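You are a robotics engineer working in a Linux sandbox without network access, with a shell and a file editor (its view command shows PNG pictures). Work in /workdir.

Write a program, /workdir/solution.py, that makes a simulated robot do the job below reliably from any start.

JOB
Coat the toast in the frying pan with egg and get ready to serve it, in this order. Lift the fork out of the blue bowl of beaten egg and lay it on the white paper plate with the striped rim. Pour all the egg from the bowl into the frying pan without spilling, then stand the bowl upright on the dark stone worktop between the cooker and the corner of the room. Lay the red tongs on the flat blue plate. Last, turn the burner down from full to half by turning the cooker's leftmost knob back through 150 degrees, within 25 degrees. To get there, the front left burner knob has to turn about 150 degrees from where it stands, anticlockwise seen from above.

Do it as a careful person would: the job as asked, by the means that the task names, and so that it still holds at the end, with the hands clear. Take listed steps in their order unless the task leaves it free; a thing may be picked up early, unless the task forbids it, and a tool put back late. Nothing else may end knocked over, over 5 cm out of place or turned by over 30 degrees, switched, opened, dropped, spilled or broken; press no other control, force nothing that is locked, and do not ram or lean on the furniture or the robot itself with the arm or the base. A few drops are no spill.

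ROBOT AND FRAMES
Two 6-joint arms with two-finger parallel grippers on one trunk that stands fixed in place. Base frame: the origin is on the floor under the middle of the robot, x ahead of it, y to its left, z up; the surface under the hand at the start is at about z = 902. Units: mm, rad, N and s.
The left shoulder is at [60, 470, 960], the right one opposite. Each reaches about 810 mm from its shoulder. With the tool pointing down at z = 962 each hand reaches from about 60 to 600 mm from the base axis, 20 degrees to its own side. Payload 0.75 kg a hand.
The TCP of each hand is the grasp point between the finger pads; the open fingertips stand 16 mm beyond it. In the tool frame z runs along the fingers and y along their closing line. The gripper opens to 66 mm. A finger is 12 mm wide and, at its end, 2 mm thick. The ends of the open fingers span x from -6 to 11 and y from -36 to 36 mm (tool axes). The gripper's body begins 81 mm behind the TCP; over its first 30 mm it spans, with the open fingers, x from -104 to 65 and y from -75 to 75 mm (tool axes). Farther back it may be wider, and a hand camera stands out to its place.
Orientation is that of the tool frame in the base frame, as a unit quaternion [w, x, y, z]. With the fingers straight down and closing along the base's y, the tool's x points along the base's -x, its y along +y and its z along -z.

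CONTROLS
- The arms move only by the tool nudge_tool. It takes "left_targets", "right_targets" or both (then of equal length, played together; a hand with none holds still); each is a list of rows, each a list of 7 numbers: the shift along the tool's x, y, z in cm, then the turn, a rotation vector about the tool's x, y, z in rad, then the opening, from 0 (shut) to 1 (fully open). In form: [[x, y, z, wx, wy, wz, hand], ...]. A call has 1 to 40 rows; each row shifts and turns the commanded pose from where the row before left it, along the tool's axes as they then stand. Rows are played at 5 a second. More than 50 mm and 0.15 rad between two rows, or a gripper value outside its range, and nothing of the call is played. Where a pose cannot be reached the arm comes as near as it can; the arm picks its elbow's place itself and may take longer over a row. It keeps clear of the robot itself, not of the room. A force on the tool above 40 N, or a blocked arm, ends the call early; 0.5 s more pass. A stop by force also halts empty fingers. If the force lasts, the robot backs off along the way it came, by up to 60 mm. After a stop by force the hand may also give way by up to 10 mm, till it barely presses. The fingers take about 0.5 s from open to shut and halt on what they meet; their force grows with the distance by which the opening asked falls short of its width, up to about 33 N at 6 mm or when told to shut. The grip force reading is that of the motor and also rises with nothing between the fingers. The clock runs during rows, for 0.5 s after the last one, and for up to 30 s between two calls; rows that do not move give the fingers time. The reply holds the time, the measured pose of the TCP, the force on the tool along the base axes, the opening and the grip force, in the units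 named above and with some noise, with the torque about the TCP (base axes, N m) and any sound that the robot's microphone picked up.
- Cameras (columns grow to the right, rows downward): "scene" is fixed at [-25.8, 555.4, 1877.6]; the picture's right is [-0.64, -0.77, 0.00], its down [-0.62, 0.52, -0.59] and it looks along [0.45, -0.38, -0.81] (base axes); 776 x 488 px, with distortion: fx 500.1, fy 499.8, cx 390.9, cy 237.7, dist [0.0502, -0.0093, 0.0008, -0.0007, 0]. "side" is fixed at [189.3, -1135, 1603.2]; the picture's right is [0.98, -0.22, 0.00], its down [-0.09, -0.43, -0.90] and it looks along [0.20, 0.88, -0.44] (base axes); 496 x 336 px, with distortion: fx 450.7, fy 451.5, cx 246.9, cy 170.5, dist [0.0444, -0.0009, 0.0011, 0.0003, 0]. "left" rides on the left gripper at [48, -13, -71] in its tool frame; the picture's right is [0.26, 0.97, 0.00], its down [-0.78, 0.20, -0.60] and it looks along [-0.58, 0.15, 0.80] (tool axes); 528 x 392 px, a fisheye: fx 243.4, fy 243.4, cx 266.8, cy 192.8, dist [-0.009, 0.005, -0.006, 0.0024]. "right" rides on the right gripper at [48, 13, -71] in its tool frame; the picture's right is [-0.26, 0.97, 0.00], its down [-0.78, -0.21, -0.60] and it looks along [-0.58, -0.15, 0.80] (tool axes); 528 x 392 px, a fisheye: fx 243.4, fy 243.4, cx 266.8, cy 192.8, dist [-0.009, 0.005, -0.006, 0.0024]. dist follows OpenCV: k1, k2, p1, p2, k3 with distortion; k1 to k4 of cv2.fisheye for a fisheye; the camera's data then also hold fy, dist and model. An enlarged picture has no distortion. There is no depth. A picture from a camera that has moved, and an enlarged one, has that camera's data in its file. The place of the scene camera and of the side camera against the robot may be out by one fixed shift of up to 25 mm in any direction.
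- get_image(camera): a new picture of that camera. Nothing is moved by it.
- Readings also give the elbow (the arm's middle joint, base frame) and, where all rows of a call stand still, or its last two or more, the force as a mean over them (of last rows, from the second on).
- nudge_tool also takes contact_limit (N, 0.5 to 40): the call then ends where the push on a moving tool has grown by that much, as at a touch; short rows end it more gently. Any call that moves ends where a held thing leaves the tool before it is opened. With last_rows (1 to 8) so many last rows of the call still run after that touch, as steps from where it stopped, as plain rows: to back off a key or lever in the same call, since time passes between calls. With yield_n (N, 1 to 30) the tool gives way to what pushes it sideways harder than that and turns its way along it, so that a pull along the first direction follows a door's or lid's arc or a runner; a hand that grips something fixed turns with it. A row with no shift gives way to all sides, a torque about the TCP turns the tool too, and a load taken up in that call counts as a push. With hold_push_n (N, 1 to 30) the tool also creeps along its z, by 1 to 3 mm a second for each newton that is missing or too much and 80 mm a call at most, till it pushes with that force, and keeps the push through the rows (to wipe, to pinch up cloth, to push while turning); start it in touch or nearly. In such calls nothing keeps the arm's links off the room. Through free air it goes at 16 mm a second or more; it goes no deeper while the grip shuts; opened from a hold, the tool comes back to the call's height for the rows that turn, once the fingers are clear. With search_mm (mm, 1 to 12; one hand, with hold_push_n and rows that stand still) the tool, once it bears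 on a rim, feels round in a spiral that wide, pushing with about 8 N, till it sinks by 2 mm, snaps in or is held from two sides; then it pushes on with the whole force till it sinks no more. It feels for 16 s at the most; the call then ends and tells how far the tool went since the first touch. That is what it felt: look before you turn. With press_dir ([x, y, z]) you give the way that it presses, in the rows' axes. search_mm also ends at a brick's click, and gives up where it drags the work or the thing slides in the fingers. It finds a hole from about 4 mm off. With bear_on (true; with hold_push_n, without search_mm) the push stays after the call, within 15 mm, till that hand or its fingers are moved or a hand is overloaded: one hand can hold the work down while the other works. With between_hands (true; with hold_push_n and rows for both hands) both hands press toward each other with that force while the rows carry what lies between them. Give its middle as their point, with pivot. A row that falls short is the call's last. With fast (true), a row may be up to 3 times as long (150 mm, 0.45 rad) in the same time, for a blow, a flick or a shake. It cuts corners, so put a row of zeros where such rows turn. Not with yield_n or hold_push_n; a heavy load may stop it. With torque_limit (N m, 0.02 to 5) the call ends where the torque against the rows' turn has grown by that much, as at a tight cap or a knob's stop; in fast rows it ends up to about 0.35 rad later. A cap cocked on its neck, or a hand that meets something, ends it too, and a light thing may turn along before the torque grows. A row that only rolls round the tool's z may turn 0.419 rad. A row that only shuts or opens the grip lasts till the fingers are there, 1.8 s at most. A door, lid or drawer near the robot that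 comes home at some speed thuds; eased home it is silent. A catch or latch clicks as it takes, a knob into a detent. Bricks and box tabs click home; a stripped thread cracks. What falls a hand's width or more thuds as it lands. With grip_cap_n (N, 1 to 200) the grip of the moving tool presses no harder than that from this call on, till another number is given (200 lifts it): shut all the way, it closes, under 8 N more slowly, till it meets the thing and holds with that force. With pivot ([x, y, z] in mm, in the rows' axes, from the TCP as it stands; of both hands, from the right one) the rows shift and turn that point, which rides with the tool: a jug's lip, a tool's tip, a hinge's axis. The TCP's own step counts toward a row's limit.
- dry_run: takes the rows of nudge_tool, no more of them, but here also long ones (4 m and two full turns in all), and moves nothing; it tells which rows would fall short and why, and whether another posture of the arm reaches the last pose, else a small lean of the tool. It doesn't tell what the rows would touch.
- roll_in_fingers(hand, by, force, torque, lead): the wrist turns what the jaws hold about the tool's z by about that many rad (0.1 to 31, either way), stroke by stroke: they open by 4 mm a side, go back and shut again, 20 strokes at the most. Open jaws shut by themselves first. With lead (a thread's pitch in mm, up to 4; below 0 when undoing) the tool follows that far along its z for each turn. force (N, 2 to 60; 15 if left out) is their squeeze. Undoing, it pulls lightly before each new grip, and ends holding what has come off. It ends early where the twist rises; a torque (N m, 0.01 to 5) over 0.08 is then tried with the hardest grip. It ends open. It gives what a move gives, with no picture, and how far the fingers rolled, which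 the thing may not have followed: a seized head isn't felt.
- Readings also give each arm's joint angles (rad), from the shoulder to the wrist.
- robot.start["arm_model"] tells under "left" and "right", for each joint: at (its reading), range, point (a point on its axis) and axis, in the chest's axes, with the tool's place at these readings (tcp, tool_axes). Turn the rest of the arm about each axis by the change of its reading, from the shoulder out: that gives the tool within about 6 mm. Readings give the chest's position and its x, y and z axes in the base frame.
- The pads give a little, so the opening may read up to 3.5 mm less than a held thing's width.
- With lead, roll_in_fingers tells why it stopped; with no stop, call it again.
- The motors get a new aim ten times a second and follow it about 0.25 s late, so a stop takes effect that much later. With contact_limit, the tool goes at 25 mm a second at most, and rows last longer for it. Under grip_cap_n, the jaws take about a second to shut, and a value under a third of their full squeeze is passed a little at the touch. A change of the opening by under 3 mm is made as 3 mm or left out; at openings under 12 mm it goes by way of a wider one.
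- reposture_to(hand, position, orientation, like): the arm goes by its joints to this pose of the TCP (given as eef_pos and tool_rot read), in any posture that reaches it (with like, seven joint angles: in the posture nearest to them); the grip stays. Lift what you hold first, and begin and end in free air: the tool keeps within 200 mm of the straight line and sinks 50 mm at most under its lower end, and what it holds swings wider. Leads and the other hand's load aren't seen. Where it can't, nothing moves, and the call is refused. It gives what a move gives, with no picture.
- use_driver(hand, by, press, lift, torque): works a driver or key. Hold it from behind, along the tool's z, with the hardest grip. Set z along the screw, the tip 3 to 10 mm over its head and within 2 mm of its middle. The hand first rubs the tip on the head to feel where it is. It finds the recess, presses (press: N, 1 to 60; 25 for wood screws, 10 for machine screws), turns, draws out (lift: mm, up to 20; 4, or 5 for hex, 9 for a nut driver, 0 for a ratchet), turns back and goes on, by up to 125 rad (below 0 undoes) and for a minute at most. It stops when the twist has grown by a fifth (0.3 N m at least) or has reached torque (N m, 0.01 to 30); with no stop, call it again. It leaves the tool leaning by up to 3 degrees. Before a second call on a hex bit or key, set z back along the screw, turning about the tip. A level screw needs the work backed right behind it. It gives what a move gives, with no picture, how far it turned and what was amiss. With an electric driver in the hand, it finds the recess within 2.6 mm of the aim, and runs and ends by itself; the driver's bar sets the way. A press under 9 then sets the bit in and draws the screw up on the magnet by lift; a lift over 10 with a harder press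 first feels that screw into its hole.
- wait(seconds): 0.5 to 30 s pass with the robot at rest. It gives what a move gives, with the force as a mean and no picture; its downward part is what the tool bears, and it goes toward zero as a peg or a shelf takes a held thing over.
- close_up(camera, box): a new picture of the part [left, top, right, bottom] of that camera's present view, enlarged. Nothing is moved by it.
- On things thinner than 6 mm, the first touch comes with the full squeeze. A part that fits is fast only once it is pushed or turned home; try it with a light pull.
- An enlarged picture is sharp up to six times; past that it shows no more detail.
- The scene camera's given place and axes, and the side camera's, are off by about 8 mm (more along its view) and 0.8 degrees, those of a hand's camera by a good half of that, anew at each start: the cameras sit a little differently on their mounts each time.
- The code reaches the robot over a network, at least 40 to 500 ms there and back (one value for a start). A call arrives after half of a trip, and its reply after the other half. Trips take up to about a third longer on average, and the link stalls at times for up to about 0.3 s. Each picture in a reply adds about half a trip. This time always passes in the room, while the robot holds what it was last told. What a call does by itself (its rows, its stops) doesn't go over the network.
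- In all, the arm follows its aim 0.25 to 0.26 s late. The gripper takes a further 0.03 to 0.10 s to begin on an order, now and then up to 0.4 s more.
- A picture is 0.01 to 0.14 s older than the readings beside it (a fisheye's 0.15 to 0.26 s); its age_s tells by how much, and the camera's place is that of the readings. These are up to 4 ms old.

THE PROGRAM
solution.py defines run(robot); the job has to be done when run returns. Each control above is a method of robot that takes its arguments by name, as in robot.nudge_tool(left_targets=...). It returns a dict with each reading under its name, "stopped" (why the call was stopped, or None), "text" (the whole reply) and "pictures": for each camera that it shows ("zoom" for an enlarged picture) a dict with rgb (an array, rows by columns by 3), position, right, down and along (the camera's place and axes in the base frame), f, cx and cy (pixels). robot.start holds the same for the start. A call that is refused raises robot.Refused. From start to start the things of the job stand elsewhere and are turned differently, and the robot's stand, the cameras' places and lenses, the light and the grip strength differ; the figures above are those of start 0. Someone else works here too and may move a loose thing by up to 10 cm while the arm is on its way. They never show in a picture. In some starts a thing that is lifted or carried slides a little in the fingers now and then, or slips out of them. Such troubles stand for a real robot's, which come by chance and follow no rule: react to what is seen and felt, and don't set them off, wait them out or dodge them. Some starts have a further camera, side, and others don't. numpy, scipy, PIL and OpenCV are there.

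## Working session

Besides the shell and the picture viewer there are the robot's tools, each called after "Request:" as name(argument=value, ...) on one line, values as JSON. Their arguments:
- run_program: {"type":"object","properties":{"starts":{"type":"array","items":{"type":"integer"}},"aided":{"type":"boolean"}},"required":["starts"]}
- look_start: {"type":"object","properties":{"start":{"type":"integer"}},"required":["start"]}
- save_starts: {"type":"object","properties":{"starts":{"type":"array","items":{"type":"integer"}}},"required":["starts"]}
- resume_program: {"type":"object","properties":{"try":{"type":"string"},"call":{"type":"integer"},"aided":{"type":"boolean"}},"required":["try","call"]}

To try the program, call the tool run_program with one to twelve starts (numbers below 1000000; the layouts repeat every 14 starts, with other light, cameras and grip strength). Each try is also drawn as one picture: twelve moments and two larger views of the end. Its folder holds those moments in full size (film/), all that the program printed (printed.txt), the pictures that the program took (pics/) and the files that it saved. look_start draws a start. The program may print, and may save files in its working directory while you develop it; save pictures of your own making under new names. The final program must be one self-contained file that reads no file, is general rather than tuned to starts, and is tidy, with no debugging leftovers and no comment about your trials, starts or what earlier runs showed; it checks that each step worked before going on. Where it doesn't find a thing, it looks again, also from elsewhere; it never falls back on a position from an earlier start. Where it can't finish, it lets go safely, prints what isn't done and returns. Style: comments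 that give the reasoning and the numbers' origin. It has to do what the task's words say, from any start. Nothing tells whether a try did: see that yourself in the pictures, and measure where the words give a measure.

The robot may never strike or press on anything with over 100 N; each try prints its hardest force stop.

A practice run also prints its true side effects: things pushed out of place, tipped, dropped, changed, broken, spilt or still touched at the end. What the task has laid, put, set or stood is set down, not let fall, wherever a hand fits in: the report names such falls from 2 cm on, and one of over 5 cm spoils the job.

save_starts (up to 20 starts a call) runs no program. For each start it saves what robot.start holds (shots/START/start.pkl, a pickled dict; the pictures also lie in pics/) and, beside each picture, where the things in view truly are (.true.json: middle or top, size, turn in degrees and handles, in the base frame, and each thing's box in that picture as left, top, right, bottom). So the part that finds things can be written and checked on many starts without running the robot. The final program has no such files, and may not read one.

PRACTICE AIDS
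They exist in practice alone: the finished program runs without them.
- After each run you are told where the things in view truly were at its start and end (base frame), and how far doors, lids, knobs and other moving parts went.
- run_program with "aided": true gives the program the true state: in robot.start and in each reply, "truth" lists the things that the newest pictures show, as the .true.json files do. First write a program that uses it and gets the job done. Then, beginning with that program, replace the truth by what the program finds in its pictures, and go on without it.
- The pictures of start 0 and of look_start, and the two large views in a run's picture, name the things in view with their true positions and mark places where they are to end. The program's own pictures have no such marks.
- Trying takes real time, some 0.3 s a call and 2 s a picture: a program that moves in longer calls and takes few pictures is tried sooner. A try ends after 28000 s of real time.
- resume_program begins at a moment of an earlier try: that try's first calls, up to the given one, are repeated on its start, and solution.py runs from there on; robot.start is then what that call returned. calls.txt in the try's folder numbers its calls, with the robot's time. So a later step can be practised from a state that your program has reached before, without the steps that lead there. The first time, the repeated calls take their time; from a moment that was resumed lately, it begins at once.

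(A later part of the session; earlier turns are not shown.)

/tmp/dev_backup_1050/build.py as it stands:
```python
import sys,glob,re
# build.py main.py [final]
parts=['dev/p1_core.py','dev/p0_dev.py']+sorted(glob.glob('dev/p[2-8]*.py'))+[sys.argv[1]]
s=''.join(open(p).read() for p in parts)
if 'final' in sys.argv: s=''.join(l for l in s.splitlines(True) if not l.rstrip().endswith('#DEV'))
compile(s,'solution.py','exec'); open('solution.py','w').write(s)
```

```bash
cd /workdir; cat dev/p4_plan.py dev/p5_move.py
```

```text
# ---------------------------------------------------------------- planning round the things

def hand_points(arm, pose):
    """Points that outline the hand behind its fingers, and the forearm; the task's sizes, refined by pictures."""
    side = 13 * arm.chain.mirror
    own = np.vstack([box_points((-15, 6, 28), np.linspace(-76, 76, 9), (-78, -100)),  # the fingers' rail
                     box_points((45, 66), (side - 16, side + 16), (-70, -95)),  # the camera
                     box_points((-110, -70), (-22, 22), (-98, -140)),  # the bracket opposite it
                     box_points((-35, 35), (-40, 40), (-135, -170, -215))])  # the wrist
    elbow, wrist = arm.chain.forward(arm.chain.readings(*pose))[2:]
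    return np.vstack([placed(pose, own), np.linspace(wrist, elbow, 6) - 35 * UP])


def finger_points(pose, opening):
    """Points that outline both fingers, from the tips upwards."""
    sections = np.insert(FINGER, [2, 3], (FINGER[1:3] + FINGER[2:]) / 2, axis=0) + [0, opening / 2, 0]
    return placed(pose, np.concatenate([sections, sections * [1, -1, 1]], 1).reshape(-1, 3))


def lack(value, wanted):
    return max(0.0, wanted - value)


class Room:
    """The worktop's height and where each thing was last seen; None if it wasn't yet, or is in the hand."""

    def __init__(self):
        self.top = 902.0  # the task's figure; the true height is then measured by the rims
        self.bowl = self.paper = self.butter = self.plate = self.tongs = self.pan = self.handle = self.knob = None

    def posts(self):
        """Upright cylinders that hold what stands on the worktop: centres, radii, heights."""
        line = handle_line(self.pan, self.handle.yaw, np.linspace(PAN_R, 284, 14))
        posts = [(self.pan.at, PAN_R, PAN_H)] + [(p, 17, p[2] - self.pan.at[2] + PAN_H + 11) for p in line]
        posts += [(plate.at, r, 38) for plate, r in ((self.paper, PAPER_R), (self.plate, PLATE_R)) if plate]
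        if self.bowl:
            posts.append((self.bowl.at, BOWL_R, BOWL_H))
            posts += [(self.bowl.at + s * 85 * level(self.bowl.ears), EAR_R - 85, BOWL_H) for s in (-1, 1)]
        return (np.array(column) for column in zip(*posts))

    def rise(self, points, gap):
        """How far the points have to be raised to pass gap mm above and beside all that stands on the worktop."""
        centres, radii, heights = self.posts()
        over = level_gap(points[:, None], centres) < radii + gap
        return (self.top + (over * heights).max(1) + gap - points[:, 2]).max()

    def clearance(self, points, but=None):
        """The points' least distance from the things on the worktop, but for one, and from those along the wall."""
        centres, radii, heights = self.posts()
        distance = np.hypot((level_gap(points[:, None], centres) - radii).clip(0),
                            (points[:, 2:] - self.top - heights).clip(0))
        if but:
            distance = distance[:, level_gap(centres, but.at) > 0]
        return min(distance.min(), self.from_wall(points))

    def from_wall(self, points):
        """How far the points stay in front of the tall things along the wall, which begin 430 mm behind the knob."""
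        return self.knob.at[0] + 430 - points[:, 0].max() if self.knob else np.inf

    def comfort(self, arm, pose, lift=0.0):
        """A cost that grows as the hand nears things or the arm nears its limits, at this pose and lift mm above."""
        spare = min(arm.chain.margin(*pose), arm.chain.margin(*raised(pose, lift)))
        points = hand_points(arm, pose)
        gap = min(self.clearance(points), points[:, 2].min() - self.top)
        return np.inf if spare < 5 or gap < 10 else 2 * lack(spare, 40) + 2 * lack(gap, 30)


HOVER = 80.0  # above a grip: the fingertips then clear the bowl's rim by 30 mm


def lying(thing):
    return thing.at, Rz(thing.yaw)


def best_lay(arm, room, kind, grip, plate, yaw_now):
    """The cost and the pose of a long thing laid across the middle of a plate, at the heading that suits best."""
    at, best = at_height(plate.at, room.top + kind.height + kind.on_plate), (np.inf, None)
    for roll in rad([0, -15, 15]):  # rolled about its length it still lies down flat, and the arm reaches farther
        for yaw in rad(np.arange(-180, 180, 15)):
            pose = at, Rz(yaw) @ turn([roll, 0, 0])
            cost = 100 * abs(roll) + 6 * abs(wrap(yaw - yaw_now))
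            if plate is room.paper and room.butter:  # the pat is 30 mm square, and soft
                cost += lack(abs(room.butter.offset @ level(yaw + np.pi / 2)), 30)
            if cost < best[0]:
                cost += 2 * lack(room.clearance(placed(pose, kind.points), plate), 35)
                best = min(best, (cost + room.comfort(arm, compose(pose, grip), 50), pose), key=lambda b: b[0])
    return best


def best_grip(arm, room, kind, thing, plate):
    """The tool's pose in a long thing's frame: closing across it, and leaned along it as far as the reach asks."""
    options = []
    for lean, flip, grip_at in box_points(rad([0, -12, 12, -24, 24, -36, 36]), (0, np.pi), kind.grips):
        R = tool_down(flip, lean)
        grip = np.array([grip_at, 0, 0]) - kind.depth * R[:, 2], R
        pose = compose(lying(thing), grip)
        cost = 25 * abs(lean) + 3 * abs(arm.chain.readings(*pose)[5]) + 0.3 * abs(grip_at - kind.grips[0])
        cost += 3 * lack(room.clearance(finger_points(pose, kind.opening)[:8]), 10)  # the fingertips
        options.append((cost + room.comfort(arm, pose, HOVER), grip))
    best = np.inf, None
    for cost, grip in sorted(options, key=lambda o: o[0]):
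        if cost < best[0]:
            best = min(best, (cost + best_lay(arm, room, kind, grip, plate, thing.yaw)[0], grip),
                       key=lambda b: b[0])
    if best[0] == np.inf:
        raise Failed(f"the {kind.name} or the plate is out of reach")
    return best[1]


LIP_R, WALL_FLARE = 88.0, rad(13)
EAR_FREE = rad(42)  # from an ear's middle, for the fingers and for the stream: its 22 degrees and 30 mm of rim
LAST_TILT = rad(100)  # past 77 degrees the wall slopes down to the lip


def bowl_points(ears):
    """The bowl's outline in its own frame, with its ears at this heading."""
    corners = ears + rad([-12, 12, 168, 192])
    return np.vstack([BOWL_BODY[::3], EAR_R * level(corners) - 5 * UP, [[0, 0, -BOWL_H]]])


def rim_grip(lean, flip):
    """The tool astride the wall, 12 mm below the rim, leaned along the wall so that the wrist can stay back."""
    return (np.array([LIP_R - 1, 12 * np.sin(lean), -12]),
            Ry(WALL_FLARE) @ turn([lean, 0, 0]) @ Rz(np.pi / 2 + flip) @ DOWN)


def pour_pose(arm, room, grip, points, pour, tilt):
    """The bowl's pose at a tilt, as low as it may be, and the height of its lip above the worktop.

    pour is the heading of the stream, the lip's place round the rim from the grip, and how far from the pan's
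    middle towards the shoulder the stream lands.
    """
    towards, lip_at, short = pour
    home = unit(at_height(arm.chain.shoulder - room.pan.at, 0))
    # Egg starts to run at about 30 degrees; before that the bowl may stay nearer, where the arm reaches better.
    # The stream carries some 15 mm beyond the lip.
    lip = room.pan.at + home * (short + np.interp(tilt, rad([0, 22]), [55, 0])) - 15 * level(towards)
    tipped = turn(tilt * level(towards + np.pi / 2))
    bowl = at_height(lip, room.top) - tipped @ (LIP_R * level(towards)), tipped @ Rz(towards - lip_at)
    height = max(room.rise(placed(bowl, points), 24),
                 room.rise(hand_points(arm, compose(raised(bowl, 80), grip)) - 80 * UP, 30))
    return raised(bowl, height), height


def pour_cost(arm, room, grip, pour):
    """Low where the arm has reach to spare and the egg falls a short way onto the middle of the toast."""
    spare, gap, fall, points = np.inf, np.inf, 0.0, BOWL_BODY[::3]
    for tilt in rad([22, 100, 0, 44, 66, 88]):
        bowl, height = pour_pose(arm, room, grip, points, pour, tilt)
        tool = compose(bowl, grip)
        spare = min(spare, arm.chain.margin(*tool))
        gap = min(gap, room.clearance(np.vstack([placed(bowl, points), hand_points(arm, tool)])))
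        fall = max(fall, height - np.interp(tilt, rad([0, 22, 44, 100]), [200, 130, 105, 120]))
        if spare < 5 or gap < 10 or fall > 50:
            return np.inf
    return 2 * lack(spare, 40) + fall + 0.4 * pour[2]


def pours_for(arm, room, grip):
    """For each place of the lip round the rim, the best pour with this grip, as (cost, pour)."""
    best = []
    for lip_at in rad([-135, -120, -105, -90, -75, 75, 90, 105, 120, 135]):
        # The bowl stays on the pan's left or far side, so that the right camera sees the pan under it.
        rough = [(towards, lip_at, 45.0) for towards in rad(np.arange(-210, -14, 15))]
        cost, pour = min((pour_cost(arm, room, grip, pour), pour) for pour in rough)
        if cost < np.inf:
            best.append(min((pour_cost(arm, room, grip, pour[:2] + (s,)), pour[:2] + (s,)) for s in (0, 15, 30, 45)))
    return best


def best_pour(arm, room, grip, ears, pours, bowl):
    """The cheapest of these pours that misses the ears and to which the bowl can be carried level from its pose."""
    best = np.inf, None
    for cost, pour in sorted(pours):
        if cost < best[0] and abs(wrap(pour[1] - ears, np.pi)) > EAR_FREE:
            start = pour_pose(arm, room, grip, BOWL_BODY[::3], pour, 0.0)[0]
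            spare = min(arm.chain.margin(*compose(between(bowl, start, s), grip)) for s in np.arange(0.1, 1, 0.2))
            angle = apart(bowl, start)[1]
            if spare > 5 and angle < rad(120):
                best = min(best, (cost + 2 * lack(spare, 40) + 8 * angle, pour))
    return best


def best_rim_grip(arm, room):
    """Where round the rim and how to take the bowl so that it can be poured: (heading, grip)."""
    best = np.inf, None, None
    for lean in rad([-40, -30, 30, 40]):
        for flip in (0, np.pi):
            grip = rim_grip(lean, flip)
            bowl, room.bowl = room.bowl, None
            pours = pours_for(arm, room, grip)
            for yaw in rad(np.arange(-180, 180, 10)):
                if abs(wrap(yaw - bowl.ears, np.pi)) > EAR_FREE:
                    pose, room.bowl = (bowl.at, Rz(yaw)), bowl
                    cost = room.comfort(arm, compose(pose, grip), HOVER) + 20 * abs(lean)
                    room.bowl = None
                    if cost < best[0]:
                        cost += best_pour(arm, room, grip, bowl.ears - yaw, pours, raised(pose, HOVER))[0]
                        best = min(best, (cost, yaw, grip), key=lambda b: b[0])
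            room.bowl = bowl
    SAY('rim grip', best[0], best[1] is not None and np.degrees(best[1]), best[2] and best[2][0])  #DEV
    if best[0] == np.inf:
        raise Failed("no grip on the bowl reaches over the pan")
    return best[1:]


def best_stand(arm, room):
    """The pose in which the held bowl is to stand on the worktop.

    The stone begins 100 mm left of the knob, and its front strip is free up to 350 mm behind the knob. The bowl's
    foot is 78 mm in radius, so it is kept 25 mm or more inside those bounds.
    """
    best, now = (np.inf, None), compose(arm.pose, invert(arm.held.grip))
    for x, y, _ in box_points((190, 215, 240), np.arange(205, 480, 25), [0]):
        for yaw in rad(np.arange(-180, 180, 15)):
            pose = at_height(room.knob.at + [x, y, 0], room.top + BOWL_H), Rz(yaw)
            angle = abs(wrap(yaw - heading(now[1][:, 0])))
            cost = 0.1 * np.hypot(x - 215, y - 230) + 8 * angle
            if cost < best[0] and angle < rad(120):
                gap = room.clearance(placed(pose, arm.held.points))
                if gap > 10:
                    cost += 2 * lack(gap, 35) + room.comfort(arm, compose(pose, arm.held.grip), HOVER)
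                    best = min(best, (cost, pose), key=lambda b: b[0])
    if best[0] == np.inf:
        raise Failed("no free place for the bowl is within reach")
    return best[1]


KNOB_OPENING = 34.0  # the bar is 15 mm thick


def best_turn(arm, room, by):
    """The tool's poses for turning the knob's bar by this angle, with the way in before and the way out after.

    The pan's handle may overhang the knob at the height of the fingers' rail. The tool then leans away from it
    and spins about its own axis, while its pads rock on the bar.
    """
    knob, best = room.knob, (np.inf, None)
    line = handle_line(room.pan, room.handle.yaw, np.arange(PAN_R, 290, 3.0))
    handle = cKDTree(np.vstack([line + side * level(room.handle.yaw + np.pi / 2) for side in (-5, 5)]))
    angles = knob.pointer + np.linspace(0, by, int(abs(by) / rad(12)) + 2)
    for lean, lean_to, flip in box_points(rad([0, 8, 16, 20, 24, 28]), rad(np.arange(0, 360, 20)), (0, np.pi)):
        if 80 * lean > best[0] or (lean_to and not lean):
            continue
        # The pads meet the bar 7 mm below its top; the fingertips then stay 4 mm above the knob's round base.
        contact = knob.at + (BAR_H - 7) * knob.axes[:, 2]
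        poses = [(contact - 9 * R[:, 2], R) for R in (knob.axes @ tool_down(a + flip, lean, lean_to) for a in angles)]
        way_in, way_out = ([(p - back * R[:, 2], R) for back in (25, 50, 100)] for p, R in (poses[0], poses[-1]))
        poses = way_in[::-1] + poses + way_out
        rolls = [arm.chain.readings(*pose)[5] for pose in poses]
        spare = min(arm.chain.margin(*pose) for pose in poses)
        points = [finger_points(pose, KNOB_OPENING) for pose in poses[:4] + poses[-4:]]
        points += [np.vstack([hand_points(arm, pose), finger_points(pose, 15)]) for pose in poses]
        gap = handle.query(np.vstack(points))[0].min() - 10
        if spare > 5 and gap > 0 and np.ptp(rolls) < abs(by) + 1:  # the last joint mustn't pass its end
            cost = 80 * lean + 2 * lack(spare, 30) + 3 * lack(gap, 18)
            if cost < best[0]: NOTES['turn'] = (cost, np.degrees(lean), np.degrees(lean_to), flip, spare, gap)  #DEV
            best = min(best, (cost, poses), key=lambda b: b[0])
    if best[0] == np.inf:
        raise Failed("the pan's handle is in the way of the knob")
    SAY('turn', np.degrees(by), np.array(NOTES['turn']))  #DEV
    return best[1]


# ---------------------------------------------------------------- getting about and looking

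def travel(arm, room, goal, gap=35.0, **pace):
    """Go to a pose, lifting on the way as far as it takes for the hand and its load to pass over everything."""
    stops, path, lifts = [arm.pose, goal], [], []
    joints = [arm.chain.readings(*pose) for pose in stops]
    if abs(joints[1][5] - joints[0][5]) > rad(150):  # the short way round might pass the last joint's end
        stops.insert(1, arm.chain.forward(np.mean(joints, axis=0))[:2])
    for a, b in zip(stops, stops[1:]):
        n = int(max(apart(a, b) / [29, 0.115])) + 1  # about a row at the usual pace
        path += [between(a, b, k / n) for k in range(n + 1)]
    for k, pose in enumerate(path):
        points = np.vstack([hand_points(arm, pose), finger_points(pose, arm.opening)])
        if arm.held:
            points = np.vstack([points, placed(compose(pose, invert(arm.held.grip)), arm.held.points)])
        back = np.array([-lack(room.from_wall(points), 10), 0, 0])
        path[k] = pose[0] + back, pose[1]
        lifts.append(max(0.0, room.rise(points + back, gap)))
    path = [drawn_in(arm, raised(pose, lift)) for pose, lift in zip(path, ndimage.maximum_filter1d(lifts, 3))]
    arm.move(path + [goal], **pace)


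def drawn_in(arm, pose):
    """The pose, drawn in level towards the shoulder where the arm would be within 20 mm of straight."""
    w = pose[0] - HAND * pose[1][:, 2] - arm.chain.shoulder
    excess = norm(w[:2]) - np.sqrt(max((UPPER_LEN + FOREARM - 20) ** 2 - w[2] ** 2, 1e4))
    return pose[0] - max(0.0, excess) * unit(at_height(w, 0)), pose[1]


# The left hand's round (the right one's is its mirror image): place above the surface, and yaw, lean and the
# lean's heading in degrees. It stays 200 mm up, and turns and leans every way so that each joint's error shows.
ROUND = [((330, 130, 230), (0, 0, 0)), ((400, 90, 230), (-20, 20, -20)), ((470, 60, 210), (-40, 35, -40)),
         ((440, 170, 220), (-10, 40, -85)), ((450, 260, 210), (-60, 0, 0)), ((460, 270, 200), (0, 0, 0)),
         ((450, 300, 220), (55, 10, 0)), ((480, 330, 190), (-10, 40, -10)), ((440, 430, 220), (10, 35, 70)),
         ((480, 520, 210), (10, 10, 10)), ((380, 400, 250), (0, 0, 0))]
ROUND_SHIFTS = [(0, 0, 0), (-30, 20, 20), (-15, -20, 40)]
GAZE = unit([-0.31, 0.0, 0.95])  # in the tool's axes: where the camera sees most beside and between the fingers


def look_round(arm, room, shift):
    views, m = [], -arm.chain.mirror
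    for (x, y, z), (yaw, lean, lean_to) in ROUND:
        place = np.array([x, m * y, room.top + z]) + shift
        arm.move([(place, tool_down(m * rad(yaw), rad(lean), m * rad(lean_to)))], speed=200, spin=0.7)
        views.append(arm.look())
    return views


def get_bearings(arm, room):
    """Calibrate an arm on a round of pictures, and on further rounds if too few points of the room fit."""
    views = []
    for shift in ROUND_SHIFTS:
        views += look_round(arm, room, shift)
        fitting = calibrate(arm.chain, views)
        SAY(arm.side, fitting, np.degrees(arm.chain.errors[:6]).round(2).tolist(), arm.chain.errors[6:9])  #DEV
        if (fitting >= 12).sum() >= 8 and np.abs(arm.chain.errors[:6]).max() < rad(12):
            return views
        arm.chain.adopt(np.zeros(12))
        for view in views:
            view.place()
    raise Failed(f"the {arm.side} camera's pictures don't fit together")


def best_of(sightings):
    return max(filter(None, sightings), key=lambda thing: thing.score, default=None)


def first_sight(arm, room, views, name, find):
    """The best sighting of a thing in the pictures of a round; further rounds are added until there is one."""
    fresh = views
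    for shift in ROUND_SHIFTS[1:] + [None]:
        thing = best_of(map(find, fresh))
        if thing:
            SAY(name, thing)  #DEV
            return thing
        if shift:
            fresh = look_round(arm, room, shift)
            views += fresh
    raise Failed(f"the {name} is not to be seen")


def viewpoint(arm, target, distance, aside=0.0, lean=0.0):
    """A pose that shows the target from a distance, facing aside from straight out; it leans as the reach asks."""
    facing = heading(target - arm.chain.shoulder) + aside
    camera = np.array([48.0, 13 * arm.chain.mirror, -71.0])
    for lean in np.arange(lean, rad(70), rad(5)):
        R = tool_down(facing, lean, facing)
        pose = target - R @ (camera + distance * GAZE), R
        if arm.chain.margin(*pose) > 35:
            break
    return drawn_in(arm, pose)


def look_for(arm, room, name, find, near, distance):
    """Find a thing again near where it was: from straight on, from both sides, and at last on a whole round."""
    arm.opening = FULL_OPEN
    for farther, aside in (0, 0.0), (0, 0.0), (60, 0.6), (60, -0.6), (0, 0.0):
        travel(arm, room, viewpoint(arm, near, distance + farther, aside))
        thing = find(arm.look(), near)
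        SAY(name, thing)  #DEV
        if thing and level_gap(thing.at, near) < 40:  # farther off it was seen from the side, and less exactly
            return thing
        if thing:
            near = thing.at
        elif aside < 0:
            near = first_sight(arm, room, [], name, lambda view: find(view, near)).at
    raise Failed(f"the {name} is not to be seen")


def look_at_knob(arm, room):
    """See the knob along its axis, or from beside that where glare or the pan's handle hides its marks."""
    arm.opening = FULL_OPEN
    # The knobs are on the cooker's front, a hand's length nearer than the pan's rim.
    near = room.knob.at if room.knob else at_height(room.pan.at - [PAN_R + 120, -50, 0], room.top - 20)
    for facing, shift in (0, 0), (0, 0), (-35, 0), (35, 0), (0, 120), (0, -120), (-60, 0):
        aside = rad(facing) - heading(near - arm.chain.shoulder)
        travel(arm, room, viewpoint(arm, near + [0, shift, 0], 260, aside, rad(7)))
        view = arm.look()
        lamp = find_lamp(view, room.top, near, 40 + 200 * (room.knob is None))
        near = lamp.at - PANEL @ MARKS[0] if lamp and not room.knob else near
        knob = find_knob(view, near)
        SAY('knob', lamp, knob and (knob.at, np.degrees(knob.pointer), knob.score), norm(find_knob.debug[0], axis=1))  #DEV
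        if knob:
            room.knob, room.handle = knob, find_handle(view, room.pan) or room.handle
            return
    raise Failed("the knob is not to be seen")


def park(arm, room):
    arm.opening = FULL_OPEN
    travel(arm, room, (arm.chain.shoulder * [0, 0.8, 0] + [300, 0, room.top + 230], DOWN))
```

```bash
cd /workdir; cat dev/main.py
```

```text
# ---------------------------------------------------------------- taking and putting down

def take(arm, pose, held, in_place):
    """From HOVER above: come down on a thing, shut the fingers and lift it a little. Says whether it came along.

    Twice on the way, last with the fingertips just above it, in_place(view) tells whether it is still there. If the
    fingers land on something all the same, the soft joints leave the hand hanging above its aim.
    """
    if not in_place(arm.look()):
        return False
    arm.opening = held.opening
    arm.move([raised(pose, 35)], speed=80)
    arm.settle()
    if in_place(arm.look()) and not arm.follow([pose], speed=50, free=False) and arm.pose[0][2] < pose[0][2] + 9:
        arm.settle()
        arm.grip(0.0, rows=3)
        held.taken_at, arm.held = pose, held
        try:
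            arm.move([raised(pose, 20)], speed=40)
            return True
        except Slipped:
            arm.grip(held.opening)
    SAY('TAKE FAILED')  #DEV
    arm.move([raised(pose, HOVER)], speed=80)
    return False


def put_down(arm, pose, opening):
    """Lower the held thing until it rests, with the tool at about this pose; then let go and rise."""
    arm.move([raised(pose, 15)], speed=70)
    arm.settle()
    # The aim lies 5 mm too deep, so that the thing surely rests; the soft joints make some 7 N of that.
    arm.follow([raised(pose, -5)], speed=25, free=False)
    arm.held = None
    arm.grip(opening, rows=2)
    arm.move([raised(pose, HOVER)], speed=80)


# The long things. height: of the gripped part above the worktop, and on_plate: more when their ends rest on a
# plate's rim. grips: along them from the middle, the first at their balance. depth: from the TCP down to the
# gripped part. opening: 9 mm a side more than their width there.
FORK = SimpleNamespace(name="fork", find=find_fork, plate="paper", find_plate=find_paper_plate, height=FORK_H,
                       on_plate=10.0, grips=[0], depth=5.0, opening=30.0, seen_from=190.0,
                       points=box_points((-68, 0, 68), (-11, 11), [-19]))
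TONGS = SimpleNamespace(name="tongs", find=find_tongs, plate="plate", find_plate=find_blue_plate, height=TONGS_H,
                        on_plate=14.0, grips=[-30, -55, -80], depth=8.0, opening=58.0, seen_from=270.0,
                        points=box_points(range(-140, 141, 40), (-25, 25), [-15]))


def spot(view, room, kind, near):
    """Find the fork or the tongs in a picture: on their plate, in the egg, or else on the bare top."""
    plate, z = getattr(room, kind.plate), room.top + kind.height
    if level_gap(near, plate.at) < 150:
        plate = kind.find_plate(view, room.top, plate.at, 130)
        if plate:
            setattr(room, kind.plate, plate)
            thing = kind.find(view, room, at_height(plate.at, z + kind.on_plate), 60)
            if thing:
                return thing
    if kind is FORK and level_gap(near, room.bowl.at) < 150:
        bowl = find_bowl(view, room.top, room.bowl.at, 130)
        if bowl:
            room.bowl = bowl
            thing = find_fork(view, room, at_height(bowl.at, z), 39)
            if thing or level_gap(near, bowl.at) < BOWL_R:
                return thing
    return kind.find(view, room, at_height(near, z), 130)


def pick_up(arm, room, kind, thing):
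    """Take a long thing, unless it is no longer where it was seen; says whether it did."""
    def in_place(view):
        now = kind.find(view, room, thing.at, 30, thing.yaw)
        SAY('in place', now, kind.find.debug[0])  #DEV
        # The fingers hide one end, so these pictures tell the place across the thing better than along it.
        return now and abs((now.at - thing.at) @ level(thing.yaw + np.pi / 2)) < 7

    grip = best_grip(arm, room, kind, thing, getattr(room, kind.plate))
    SAY('grip', grip[0])  #DEV
    pose = compose(lying(thing), grip)
    travel(arm, room, raised(pose, HOVER), gap=25)
    return take(arm, pose, Thing(grip=grip, points=kind.points, opening=kind.opening), in_place)


def put_on_plate(arm, room, kind):
    """Carry the held thing over its plate, follow the plate if it was moved meanwhile, and lay the thing down."""
    grip = arm.held.grip
    for _ in range(4):
        plate = getattr(room, kind.plate)
        cost, pose = best_lay(arm, room, kind, grip, plate, heading(compose(arm.pose, invert(grip))[1][:, 0]))
        SAY('lay', cost, pose and np.degrees(heading(pose[1][:, 0])))  #DEV
        if cost == np.inf:
            break
        travel(arm, room, raised(compose(pose, grip), 50), gap=25)
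        seen = kind.find_plate(arm.look(), room.top, plate.at, 130) or look_past_load(arm, room, kind, plate)
        SAY('plate', seen)  #DEV
        if not seen:
            break
        setattr(room, kind.plate, seen)
        if level_gap(seen.at, plate.at) < 20:
            return put_down(arm, compose((at_height(seen.at, pose[0][2]), pose[1]), grip), kind.opening)
    put_back(arm, room)  # to be taken anew, with a grip that suits the plate's new place


def look_past_load(arm, room, kind, plate):
    """The shut fingers hide much of the picture, so look from higher up with the plate well to one side of them."""
    p, R = arm.pose
    for side in (-1, 1):
        travel(arm, room, drawn_in(arm, (p + 110 * UP + 90 * side * R[:, 1] + 40 * unit(at_height(R[:, 0], 0)), R)))
        seen = kind.find_plate(arm.look(), room.top, plate.at, 150)
        SAY('plate from above', seen)  #DEV
        if seen:
            break
    travel(arm, room, (p, R), gap=25)
    return seen


def put_back(arm, room):
    travel(arm, room, raised(arm.held.taken_at, HOVER), gap=25, speed=80, spin=0.3)
    put_down(arm, arm.held.taken_at, arm.held.opening)


def lay_on_plate(arm, room, kind, near):
    """Take the thing and lay it on its plate, again if need be, until it is seen to lie there."""
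    for _ in range(7):
        thing = look_for(arm, room, kind.name, lambda view, near: spot(view, room, kind, near), near, kind.seen_from)
        if level_gap(thing.at, getattr(room, kind.plate).at) < 30:
            return
        try:
            if pick_up(arm, room, kind, thing):
                put_on_plate(arm, room, kind)
                thing = Thing(at=at_height(arm.pose[0], thing.at[2]))
            near = thing.at
        except Slipped:
            near = at_height(arm.pose[0], thing.at[2])
            SAY('slipped', near)  #DEV
    raise Failed(f"the {kind.name} won't stay on the plate")


# ---------------------------------------------------------------- the steps

def survey(left, right, room):
    """Calibrate both arms and find the things, each in the pictures of the arm that is to work there."""
    for arm in left, right:
        views = get_bearings(arm, room)
        ahead = np.array([520, -200 * arm.chain.mirror, 0])  # the middle of what the arm reaches

        def sight(name, find):
            return first_sight(arm, room, views, name, lambda view: find(view, room.top, ahead, 480))

        if arm is left:
            room.bowl = sight("bowl", find_bowl)
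            room.top = room.bowl.at[2] - BOWL_H
            room.paper, room.pan = sight("paper plate", find_paper_plate), sight("pan", find_pan)
            room.butter = best_of(find_butter(view, room.paper) for view in views)
            SAY('butter', room.butter)  #DEV
            room.handle = first_sight(arm, room, views, "pan's handle", lambda view: find_handle(view, room.pan))
            look_at_knob(arm, room)
            park(arm, room)
        else:
            room.plate = sight("blue plate", find_blue_plate)
            room.tongs = first_sight(arm, room, views, "tongs",
                                     lambda view: find_tongs(view, room, at_height(room.plate.at, room.top + TONGS_H), 280))


def find_bowl_again(arm, room):
    room.bowl = look_for(arm, room, "bowl", lambda view, near: find_bowl(view, room.top, near, 150), room.bowl.at, 200)


def lay_fork(left, right, room):
    find_bowl_again(left, room)
    room.top = room.bowl.at[2] - BOWL_H
    lay_on_plate(left, room, FORK, at_height(room.bowl.at, room.top + FORK_H))


def lift_bowl(arm, room):
    def in_place(view):
        now = bowl_roughly(view, room.top, room.bowl.at, 40)
        SAY('bowl now', now)  #DEV
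        return now is not None and level_gap(now, room.bowl.at) < 13

    for _ in range(5):
        find_bowl_again(arm, room)
        yaw, grip = best_rim_grip(arm, room)
        pose, ears = compose((room.bowl.at, Rz(yaw)), grip), room.bowl.ears - yaw
        travel(arm, room, raised(pose, HOVER), gap=25)
        held = Thing(grip=grip, points=bowl_points(ears), ears=ears, opening=36.0)
        if take(arm, pose, held, in_place):
            room.bowl = None
            return
    raise Failed("the bowl can't be gripped")


def watch_pan(arm, room, aside=0.0):
    """Put the right camera where it sees the pan and what is held over it, with the hand 250 mm from both."""
    travel(arm, room, viewpoint(arm, room.pan.at + 40 * UP, 350, rad(25) + aside, rad(40)))
    return arm.look()


def check_held_bowl(arm, view):
    """See how the bowl sits in the fingers. If it has slid or swung there, take that as the grip; says whether."""
    grip = arm.held.grip
    bowl = compose(arm.pose, invert(grip))
    for swing in 0.0, -0.3, 0.3:
        about_grip = compose((grip[0], turn([swing, 0, 0])), (-grip[0], np.eye(3)))
        seen = fit_held_bowl(view, compose(bowl, about_grip))
        if seen:
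            # The fingers pin the wall, so only its slide and its swing count. Under 6 mm and 6 degrees those are
            # no more than the two arms' frames differ by.
            p, R = compose(invert(bowl), seen)
            slide, tilt = (p + R @ grip[0] - grip[0])[2], rotvec(R) * [1, 1, 0]
            SAY('held bowl', p, slide, np.degrees(tilt))  #DEV
            if abs(slide) < 6 and norm(tilt) < rad(6):
                return False
            now = compose((grip[0] + slide * UP, turn(tilt)), (-grip[0], np.eye(3)))
            arm.held.grip = compose(invert(now), grip)
            return True
    SAY('held bowl not seen')  #DEV
    return False


def carry_to_pan(left, right, room):
    """Bring the bowl level to where the pour starts, until neither the pan nor the grip is seen to have changed."""
    for aside in 0.0, 0.0, -0.4, 0.3, 0.0:
        held = left.held
        bowl = compose(left.pose, invert(held.grip))
        cost, pour = best_pour(left, room, held.grip, held.ears, pours_for(left, room, held.grip),
                               (at_height(bowl[0], room.top + BOWL_H + HOVER), Rz(heading(bowl[1][:, 0]))))
        SAY('pour', cost, pour and (np.degrees(pour[:2]), pour[2]))  #DEV
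        if cost == np.inf:
            return None
        start = pour_pose(left, room, held.grip, held.points, pour, 0.0)[0]
        travel(left, room, compose(start, held.grip), gap=24, speed=70, spin=0.3)  # slowly: the egg mustn't slop
        left.settle(5)
        view = watch_pan(right, room, aside) if aside else right.look()
        changed, pan = check_held_bowl(left, view), find_pan(view, room.top, room.pan.at, 130)
        SAY('pan', pan)  #DEV
        if pan and level_gap(pan.at, room.pan.at) > 15:
            room.pan, room.handle = pan, find_handle(view, pan) or room.handle
        elif pan and not changed:
            return pour
    raise Failed("the pan is not to be seen")


def tip_bowl(left, right, room, pour):
    """Tip the bowl about its lip, let it run out, and tip it back."""
    def poses(tilts):
        return [compose(pour_pose(left, room, left.held.grip, left.held.points, pour, tilt)[0], left.held.grip)
                for tilt in tilts]

    tilts = np.linspace(0, LAST_TILT, 19)
    if DRY: tilts = tilts / 12  #DEV
    # In stages, so that the joints' lag is learned afresh; the slow pace keeps the stream thin.
    for stage in np.array_split(tilts[1:], 5):
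        left.move(poses(stage), speed=60, spin=0.16, rest=0)
    left.move([left.goal], rest=10)
    right.look()  #DEV
    left.move(poses(tilts[-2::-2]), speed=100, spin=0.5)


def agree_on_pan(left, right, room):
    """Both cameras look at the pan; what they differ by is how far the right arm's frame is off from the left's."""
    def find(view, near):
        return find_pan(view, room.top, near, 150)

    for aside in 0.0, -0.4, 0.3:
        room.pan = look_for(left, room, "pan", find, room.pan.at, 280)
        view = watch_pan(right, room, aside)
        pan = find(view, room.pan.at)
        SAY('right sees pan', pan)  #DEV
        if pan and norm(pan.at - room.pan.at) < 25:
            right.chain.shift = right.chain.shift + room.pan.at - pan.at
            room.handle = find_handle(view, pan) or room.handle
            return
    raise Failed("the cameras don't agree on the pan")


def pour_egg(left, right, room):
    agree_on_pan(left, right, room)
    for _ in range(3):
        if not left.held:
            lift_bowl(left, room)
        try:
            pour = carry_to_pan(left, right, room)
            if not pour:  # the pan was moved to where this grip doesn't reach
                stand_bowl(left, right, room)
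                continue
            tip_bowl(left, right, room, pour)
        except Slipped:
            room.bowl = Thing(at=at_height(left.pose[0], room.top + BOWL_H), ears=0.0)
            continue
        floor = compose(compose(left.pose, invert(left.held.grip)), (-50 * UP, np.eye(3)))
        view = right.look()
        check_held_bowl(left, view)
        left_in_bowl = egg_share(left.look(), floor, 65)
        in_pan = egg_share(view, (at_height(room.pan.at, room.top + 12), np.eye(3)), 90)
        SAY('egg', left_in_bowl, in_pan)  #DEV
        if DRY: return  #DEV
        if not left_in_bowl > 0.15 and in_pan > 0.2:
            return
    raise Failed("the egg isn't all in the pan")


def stand_bowl(left, right, room):
    """Stand the bowl on the worktop, and see that it stands there."""
    try:
        pose, held = best_stand(left, room), left.held
        SAY('stand', pose[0], np.degrees(heading(pose[1][:, 0])))  #DEV
        travel(left, room, raised(compose(pose, held.grip), 50), gap=24, speed=90, spin=0.4)
        put_down(left, compose(pose, held.grip), held.opening)
        room.bowl = Thing(at=pose[0], ears=heading(pose[1][:, 0]) + held.ears)
    except Slipped:
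        room.bowl = Thing(at=at_height(left.pose[0], room.top + BOWL_H), ears=0.0)
    find_bowl_again(left, room)
    if room.bowl.at[1] < room.knob.at[1] + 100 + 78 or abs(room.bowl.at[2] - room.top - BOWL_H) > 10:
        raise Failed("the bowl doesn't stand on the worktop")


def lay_tongs(left, right, room):
    lay_on_plate(right, room, TONGS, room.tongs.at)
    park(right, room)


def turn_knob(left, right, room):
    """Turn the knob by 150 degrees, and correct until its pointer is seen within 8 of that."""
    look_at_knob(left, room)
    target = room.knob.pointer + rad(150)
    for _ in range(4):
        poses = best_turn(left, room, wrap(target - room.knob.pointer))
        travel(left, room, poses[0], gap=20)
        left.opening = KNOB_OPENING
        for pose in poses[2:4]:
            left.move([pose], speed=60)
            left.settle()
        left.grip(0.0, rows=3)
        if 8 < left.width < 24:  # else the fingers have missed the bar, or hold the round base
            left.follow(poses[4:-3], spin=0.5, free=False)
            way_out = [(left.pose[0] - back * left.pose[1][:, 2], left.pose[1]) for back in (25, 100)]
        else:
            way_out = poses[2::-1]
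        left.grip(KNOB_OPENING, rows=2)
        left.move(way_out, speed=80)
        look_at_knob(left, room)
        if abs(wrap(target - room.knob.pointer)) < rad(8):
            return
    if abs(wrap(target - room.knob.pointer)) > rad(20):
        raise Failed("the knob doesn't follow the fingers")


STEPS = [("finding the things", survey), ("laying the fork on the paper plate", lay_fork),
         ("pouring the egg into the pan", pour_egg), ("standing the bowl on the worktop", stand_bowl),
         ("laying the tongs on the blue plate", lay_tongs), ("turning the burner down", turn_knob)]


def let_go(arm, room):
    """Put back whatever the hand still holds, and take the hand out of the way."""
    if arm.held:
        put_back(arm, room)
    if room.handle:
        park(arm, room)


def run(robot):
    left, right, room = Arm(robot, "left"), Arm(robot, "right"), Room()
    for number, (name, step) in enumerate(STEPS):
        try:
            SAY('STEP', name)  #DEV
            step(left, right, room)
        except (Failed, robot.Refused) as trouble:
            print(f"Stopped while {name}: {trouble}.")
            print("Not done:", "; ".join(name for name, _ in STEPS[number:]))
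            break
    for arm in left, right:
        try:
            let_go(arm, room)
        except (Failed, Slipped, robot.Refused) as trouble:
            print(f"The {arm.side} hand could not be taken clear: {trouble}")
_run = run  #DEV
def run(robot):  #DEV
    try: _run(robot)  #DEV
    except Exception: traceback.print_exc()  #DEV
    finally: DUMP()  #DEV
```

```bash
cd /workdir; python3 dev/build.py dev/main.py; grep -n "DRY" solution.py | head; cat dev/show.py dev/ed.py dev/load.py; nproc; free -g
```

```text
388:KEPT=[]; MOVES=[]; NOTES={}; T0=time.time(); DRY=True  #DEV
1488:    if DRY: tilts = tilts / 12  #DEV
1534:        if DRY: return  #DEV
exec(open('/workdir/dev/load.py').read())
# show.py cols run:i,j run:k ...
ims=[]
for a in sys.argv[2:]:
    run,ids=a.split(':'); V,d=load(run)
    for i in map(int,ids.split(',')):
        im=V[i].rgb[...,::-1].copy(); cv2.putText(im,f'{run} {i}',(3,14),0,0.5,(0,255,255),1); ims.append(im)
tile(ims,int(sys.argv[1]))
def sub(p,*pairs):
    s=open(p).read()
    for a,b in pairs:
        assert s.count(a)==1,(p,a,s.count(a)); s=s.replace(a,b)
    open(p,'w').write(s)
def block(p,a,b,new):
    s=open(p).read(); i=s.index(a); j=s.index(b,i+1); open(p,'w').write(s[:i]+new+s[j:])
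P1,P2,P3,P4,P5,M=['dev/'+f for f in 'p1_core.py p2_arm.py p3_see.py p4_plan.py p5_move.py main.py'.split()]
import pickle,sys,time,glob,os
exec(open('/workdir/dev/p1_core.py').read())
exec(open('/workdir/dev/p0_dev.py').read())
for f in sorted(glob.glob('/workdir/dev/p[2-8]*.py')): exec(open(f).read())
np.set_printoptions(precision=1,suppress=True,linewidth=200)
_st=pickle.load(open('/workdir/shots/1/start.pkl','rb'))
def load(run):
    d=pickle.load(open(f'/workdir/runs/{run}/log.pkl','rb')); V=[]
    ch={h:Chain(h,_st['arm_model'][h],[0,0,960]) for h in('left','right')}
    for x in d['views']:
        v=View.__new__(View); v.__dict__.update(x); v.layers={}
        if x.get('model',1) is None: V.append(None); continue
        if len(v.dist)==4: v.dist=np.r_[v.dist[::-1],1]
        if x['chain']:
            v.chain=ch['left' if x['chain'][0]<0 else 'right']; v.chain.adopt(x['chain'][1])
        V.append(v)
    d['ch']=ch
    return V,d
def ortho(v,o,a,b,ra,rb,s=4,grid=10,gamma=1.0):
    A=np.arange(ra[0],ra[1],1/s);B=np.arange(rb[0],rb[1],1/s)
    P=np.array(o,float)+A[None,:,None]*np.array(a,float)+B[:,None,None]*np.array(b,float)
    im=(255*(v.sample(P)/255.)**gamma).astype(np.uint8)[...,::-1].copy(); ov=im.copy()
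    for k in range(int(np.ceil(ra[0]/grid))*grid,int(ra[1]),grid):
        x=int((k-ra[0])*s); cv2.line(ov,(x,0),(x,len(B)),(0,255,0) if k else (0,0,255),1); cv2.putText(im,str(k),(x+1,10),0,0.33,(255,255,0),1); cv2.putText(ov,str(k),(x+1,10),0,0.33,(255,255,0),1)
    for k in range(int(np.ceil(rb[0]/grid))*grid,int(rb[1]),grid):
        y=int((k-rb[0])*s); cv2.line(ov,(0,y),(len(A),y),(0,255,0) if k else (0,0,255),1); cv2.putText(im,str(k),(0,y-1),0,0.33,(255,255,0),1); cv2.putText(ov,str(k),(0,y-1),0,0.33,(255,255,0),1)
    return cv2.addWeighted(im,0.7,ov,0.3,0)
def tile(ims,cols,out='/tmp/m.png'):
    h=max(i.shape[0] for i in ims);w=max(i.shape[1] for i in ims)
    ims=[np.pad(i,((0,h-i.shape[0]),(0,w-i.shape[1]),(0,0))) for i in ims]; ims+=[ims[0]*0]*(-len(ims)%cols)
    cv2.imwrite(out,np.vstack([np.hstack(ims[k:k+cols]) for k in range(0,len(ims),cols)]))
def tri(obs):
    O=np.array([v.C for v,_ in obs]);D=np.array([(v.bearings(u)@v.R.T)[0] for v,u in obs]);M=np.eye(3)-D[:,:,None]*D[:,None,:]
    x=np.linalg.solve(M.sum(0),np.einsum('nij,nj->i',M,O)); return x,norm(np.einsum('nij,nj->ni',M,x-O),axis=1)
2
               total        used        free      shared  buff/cache   available
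Mem:               3           0           3           0           0           3
Swap:              0           0           0
```

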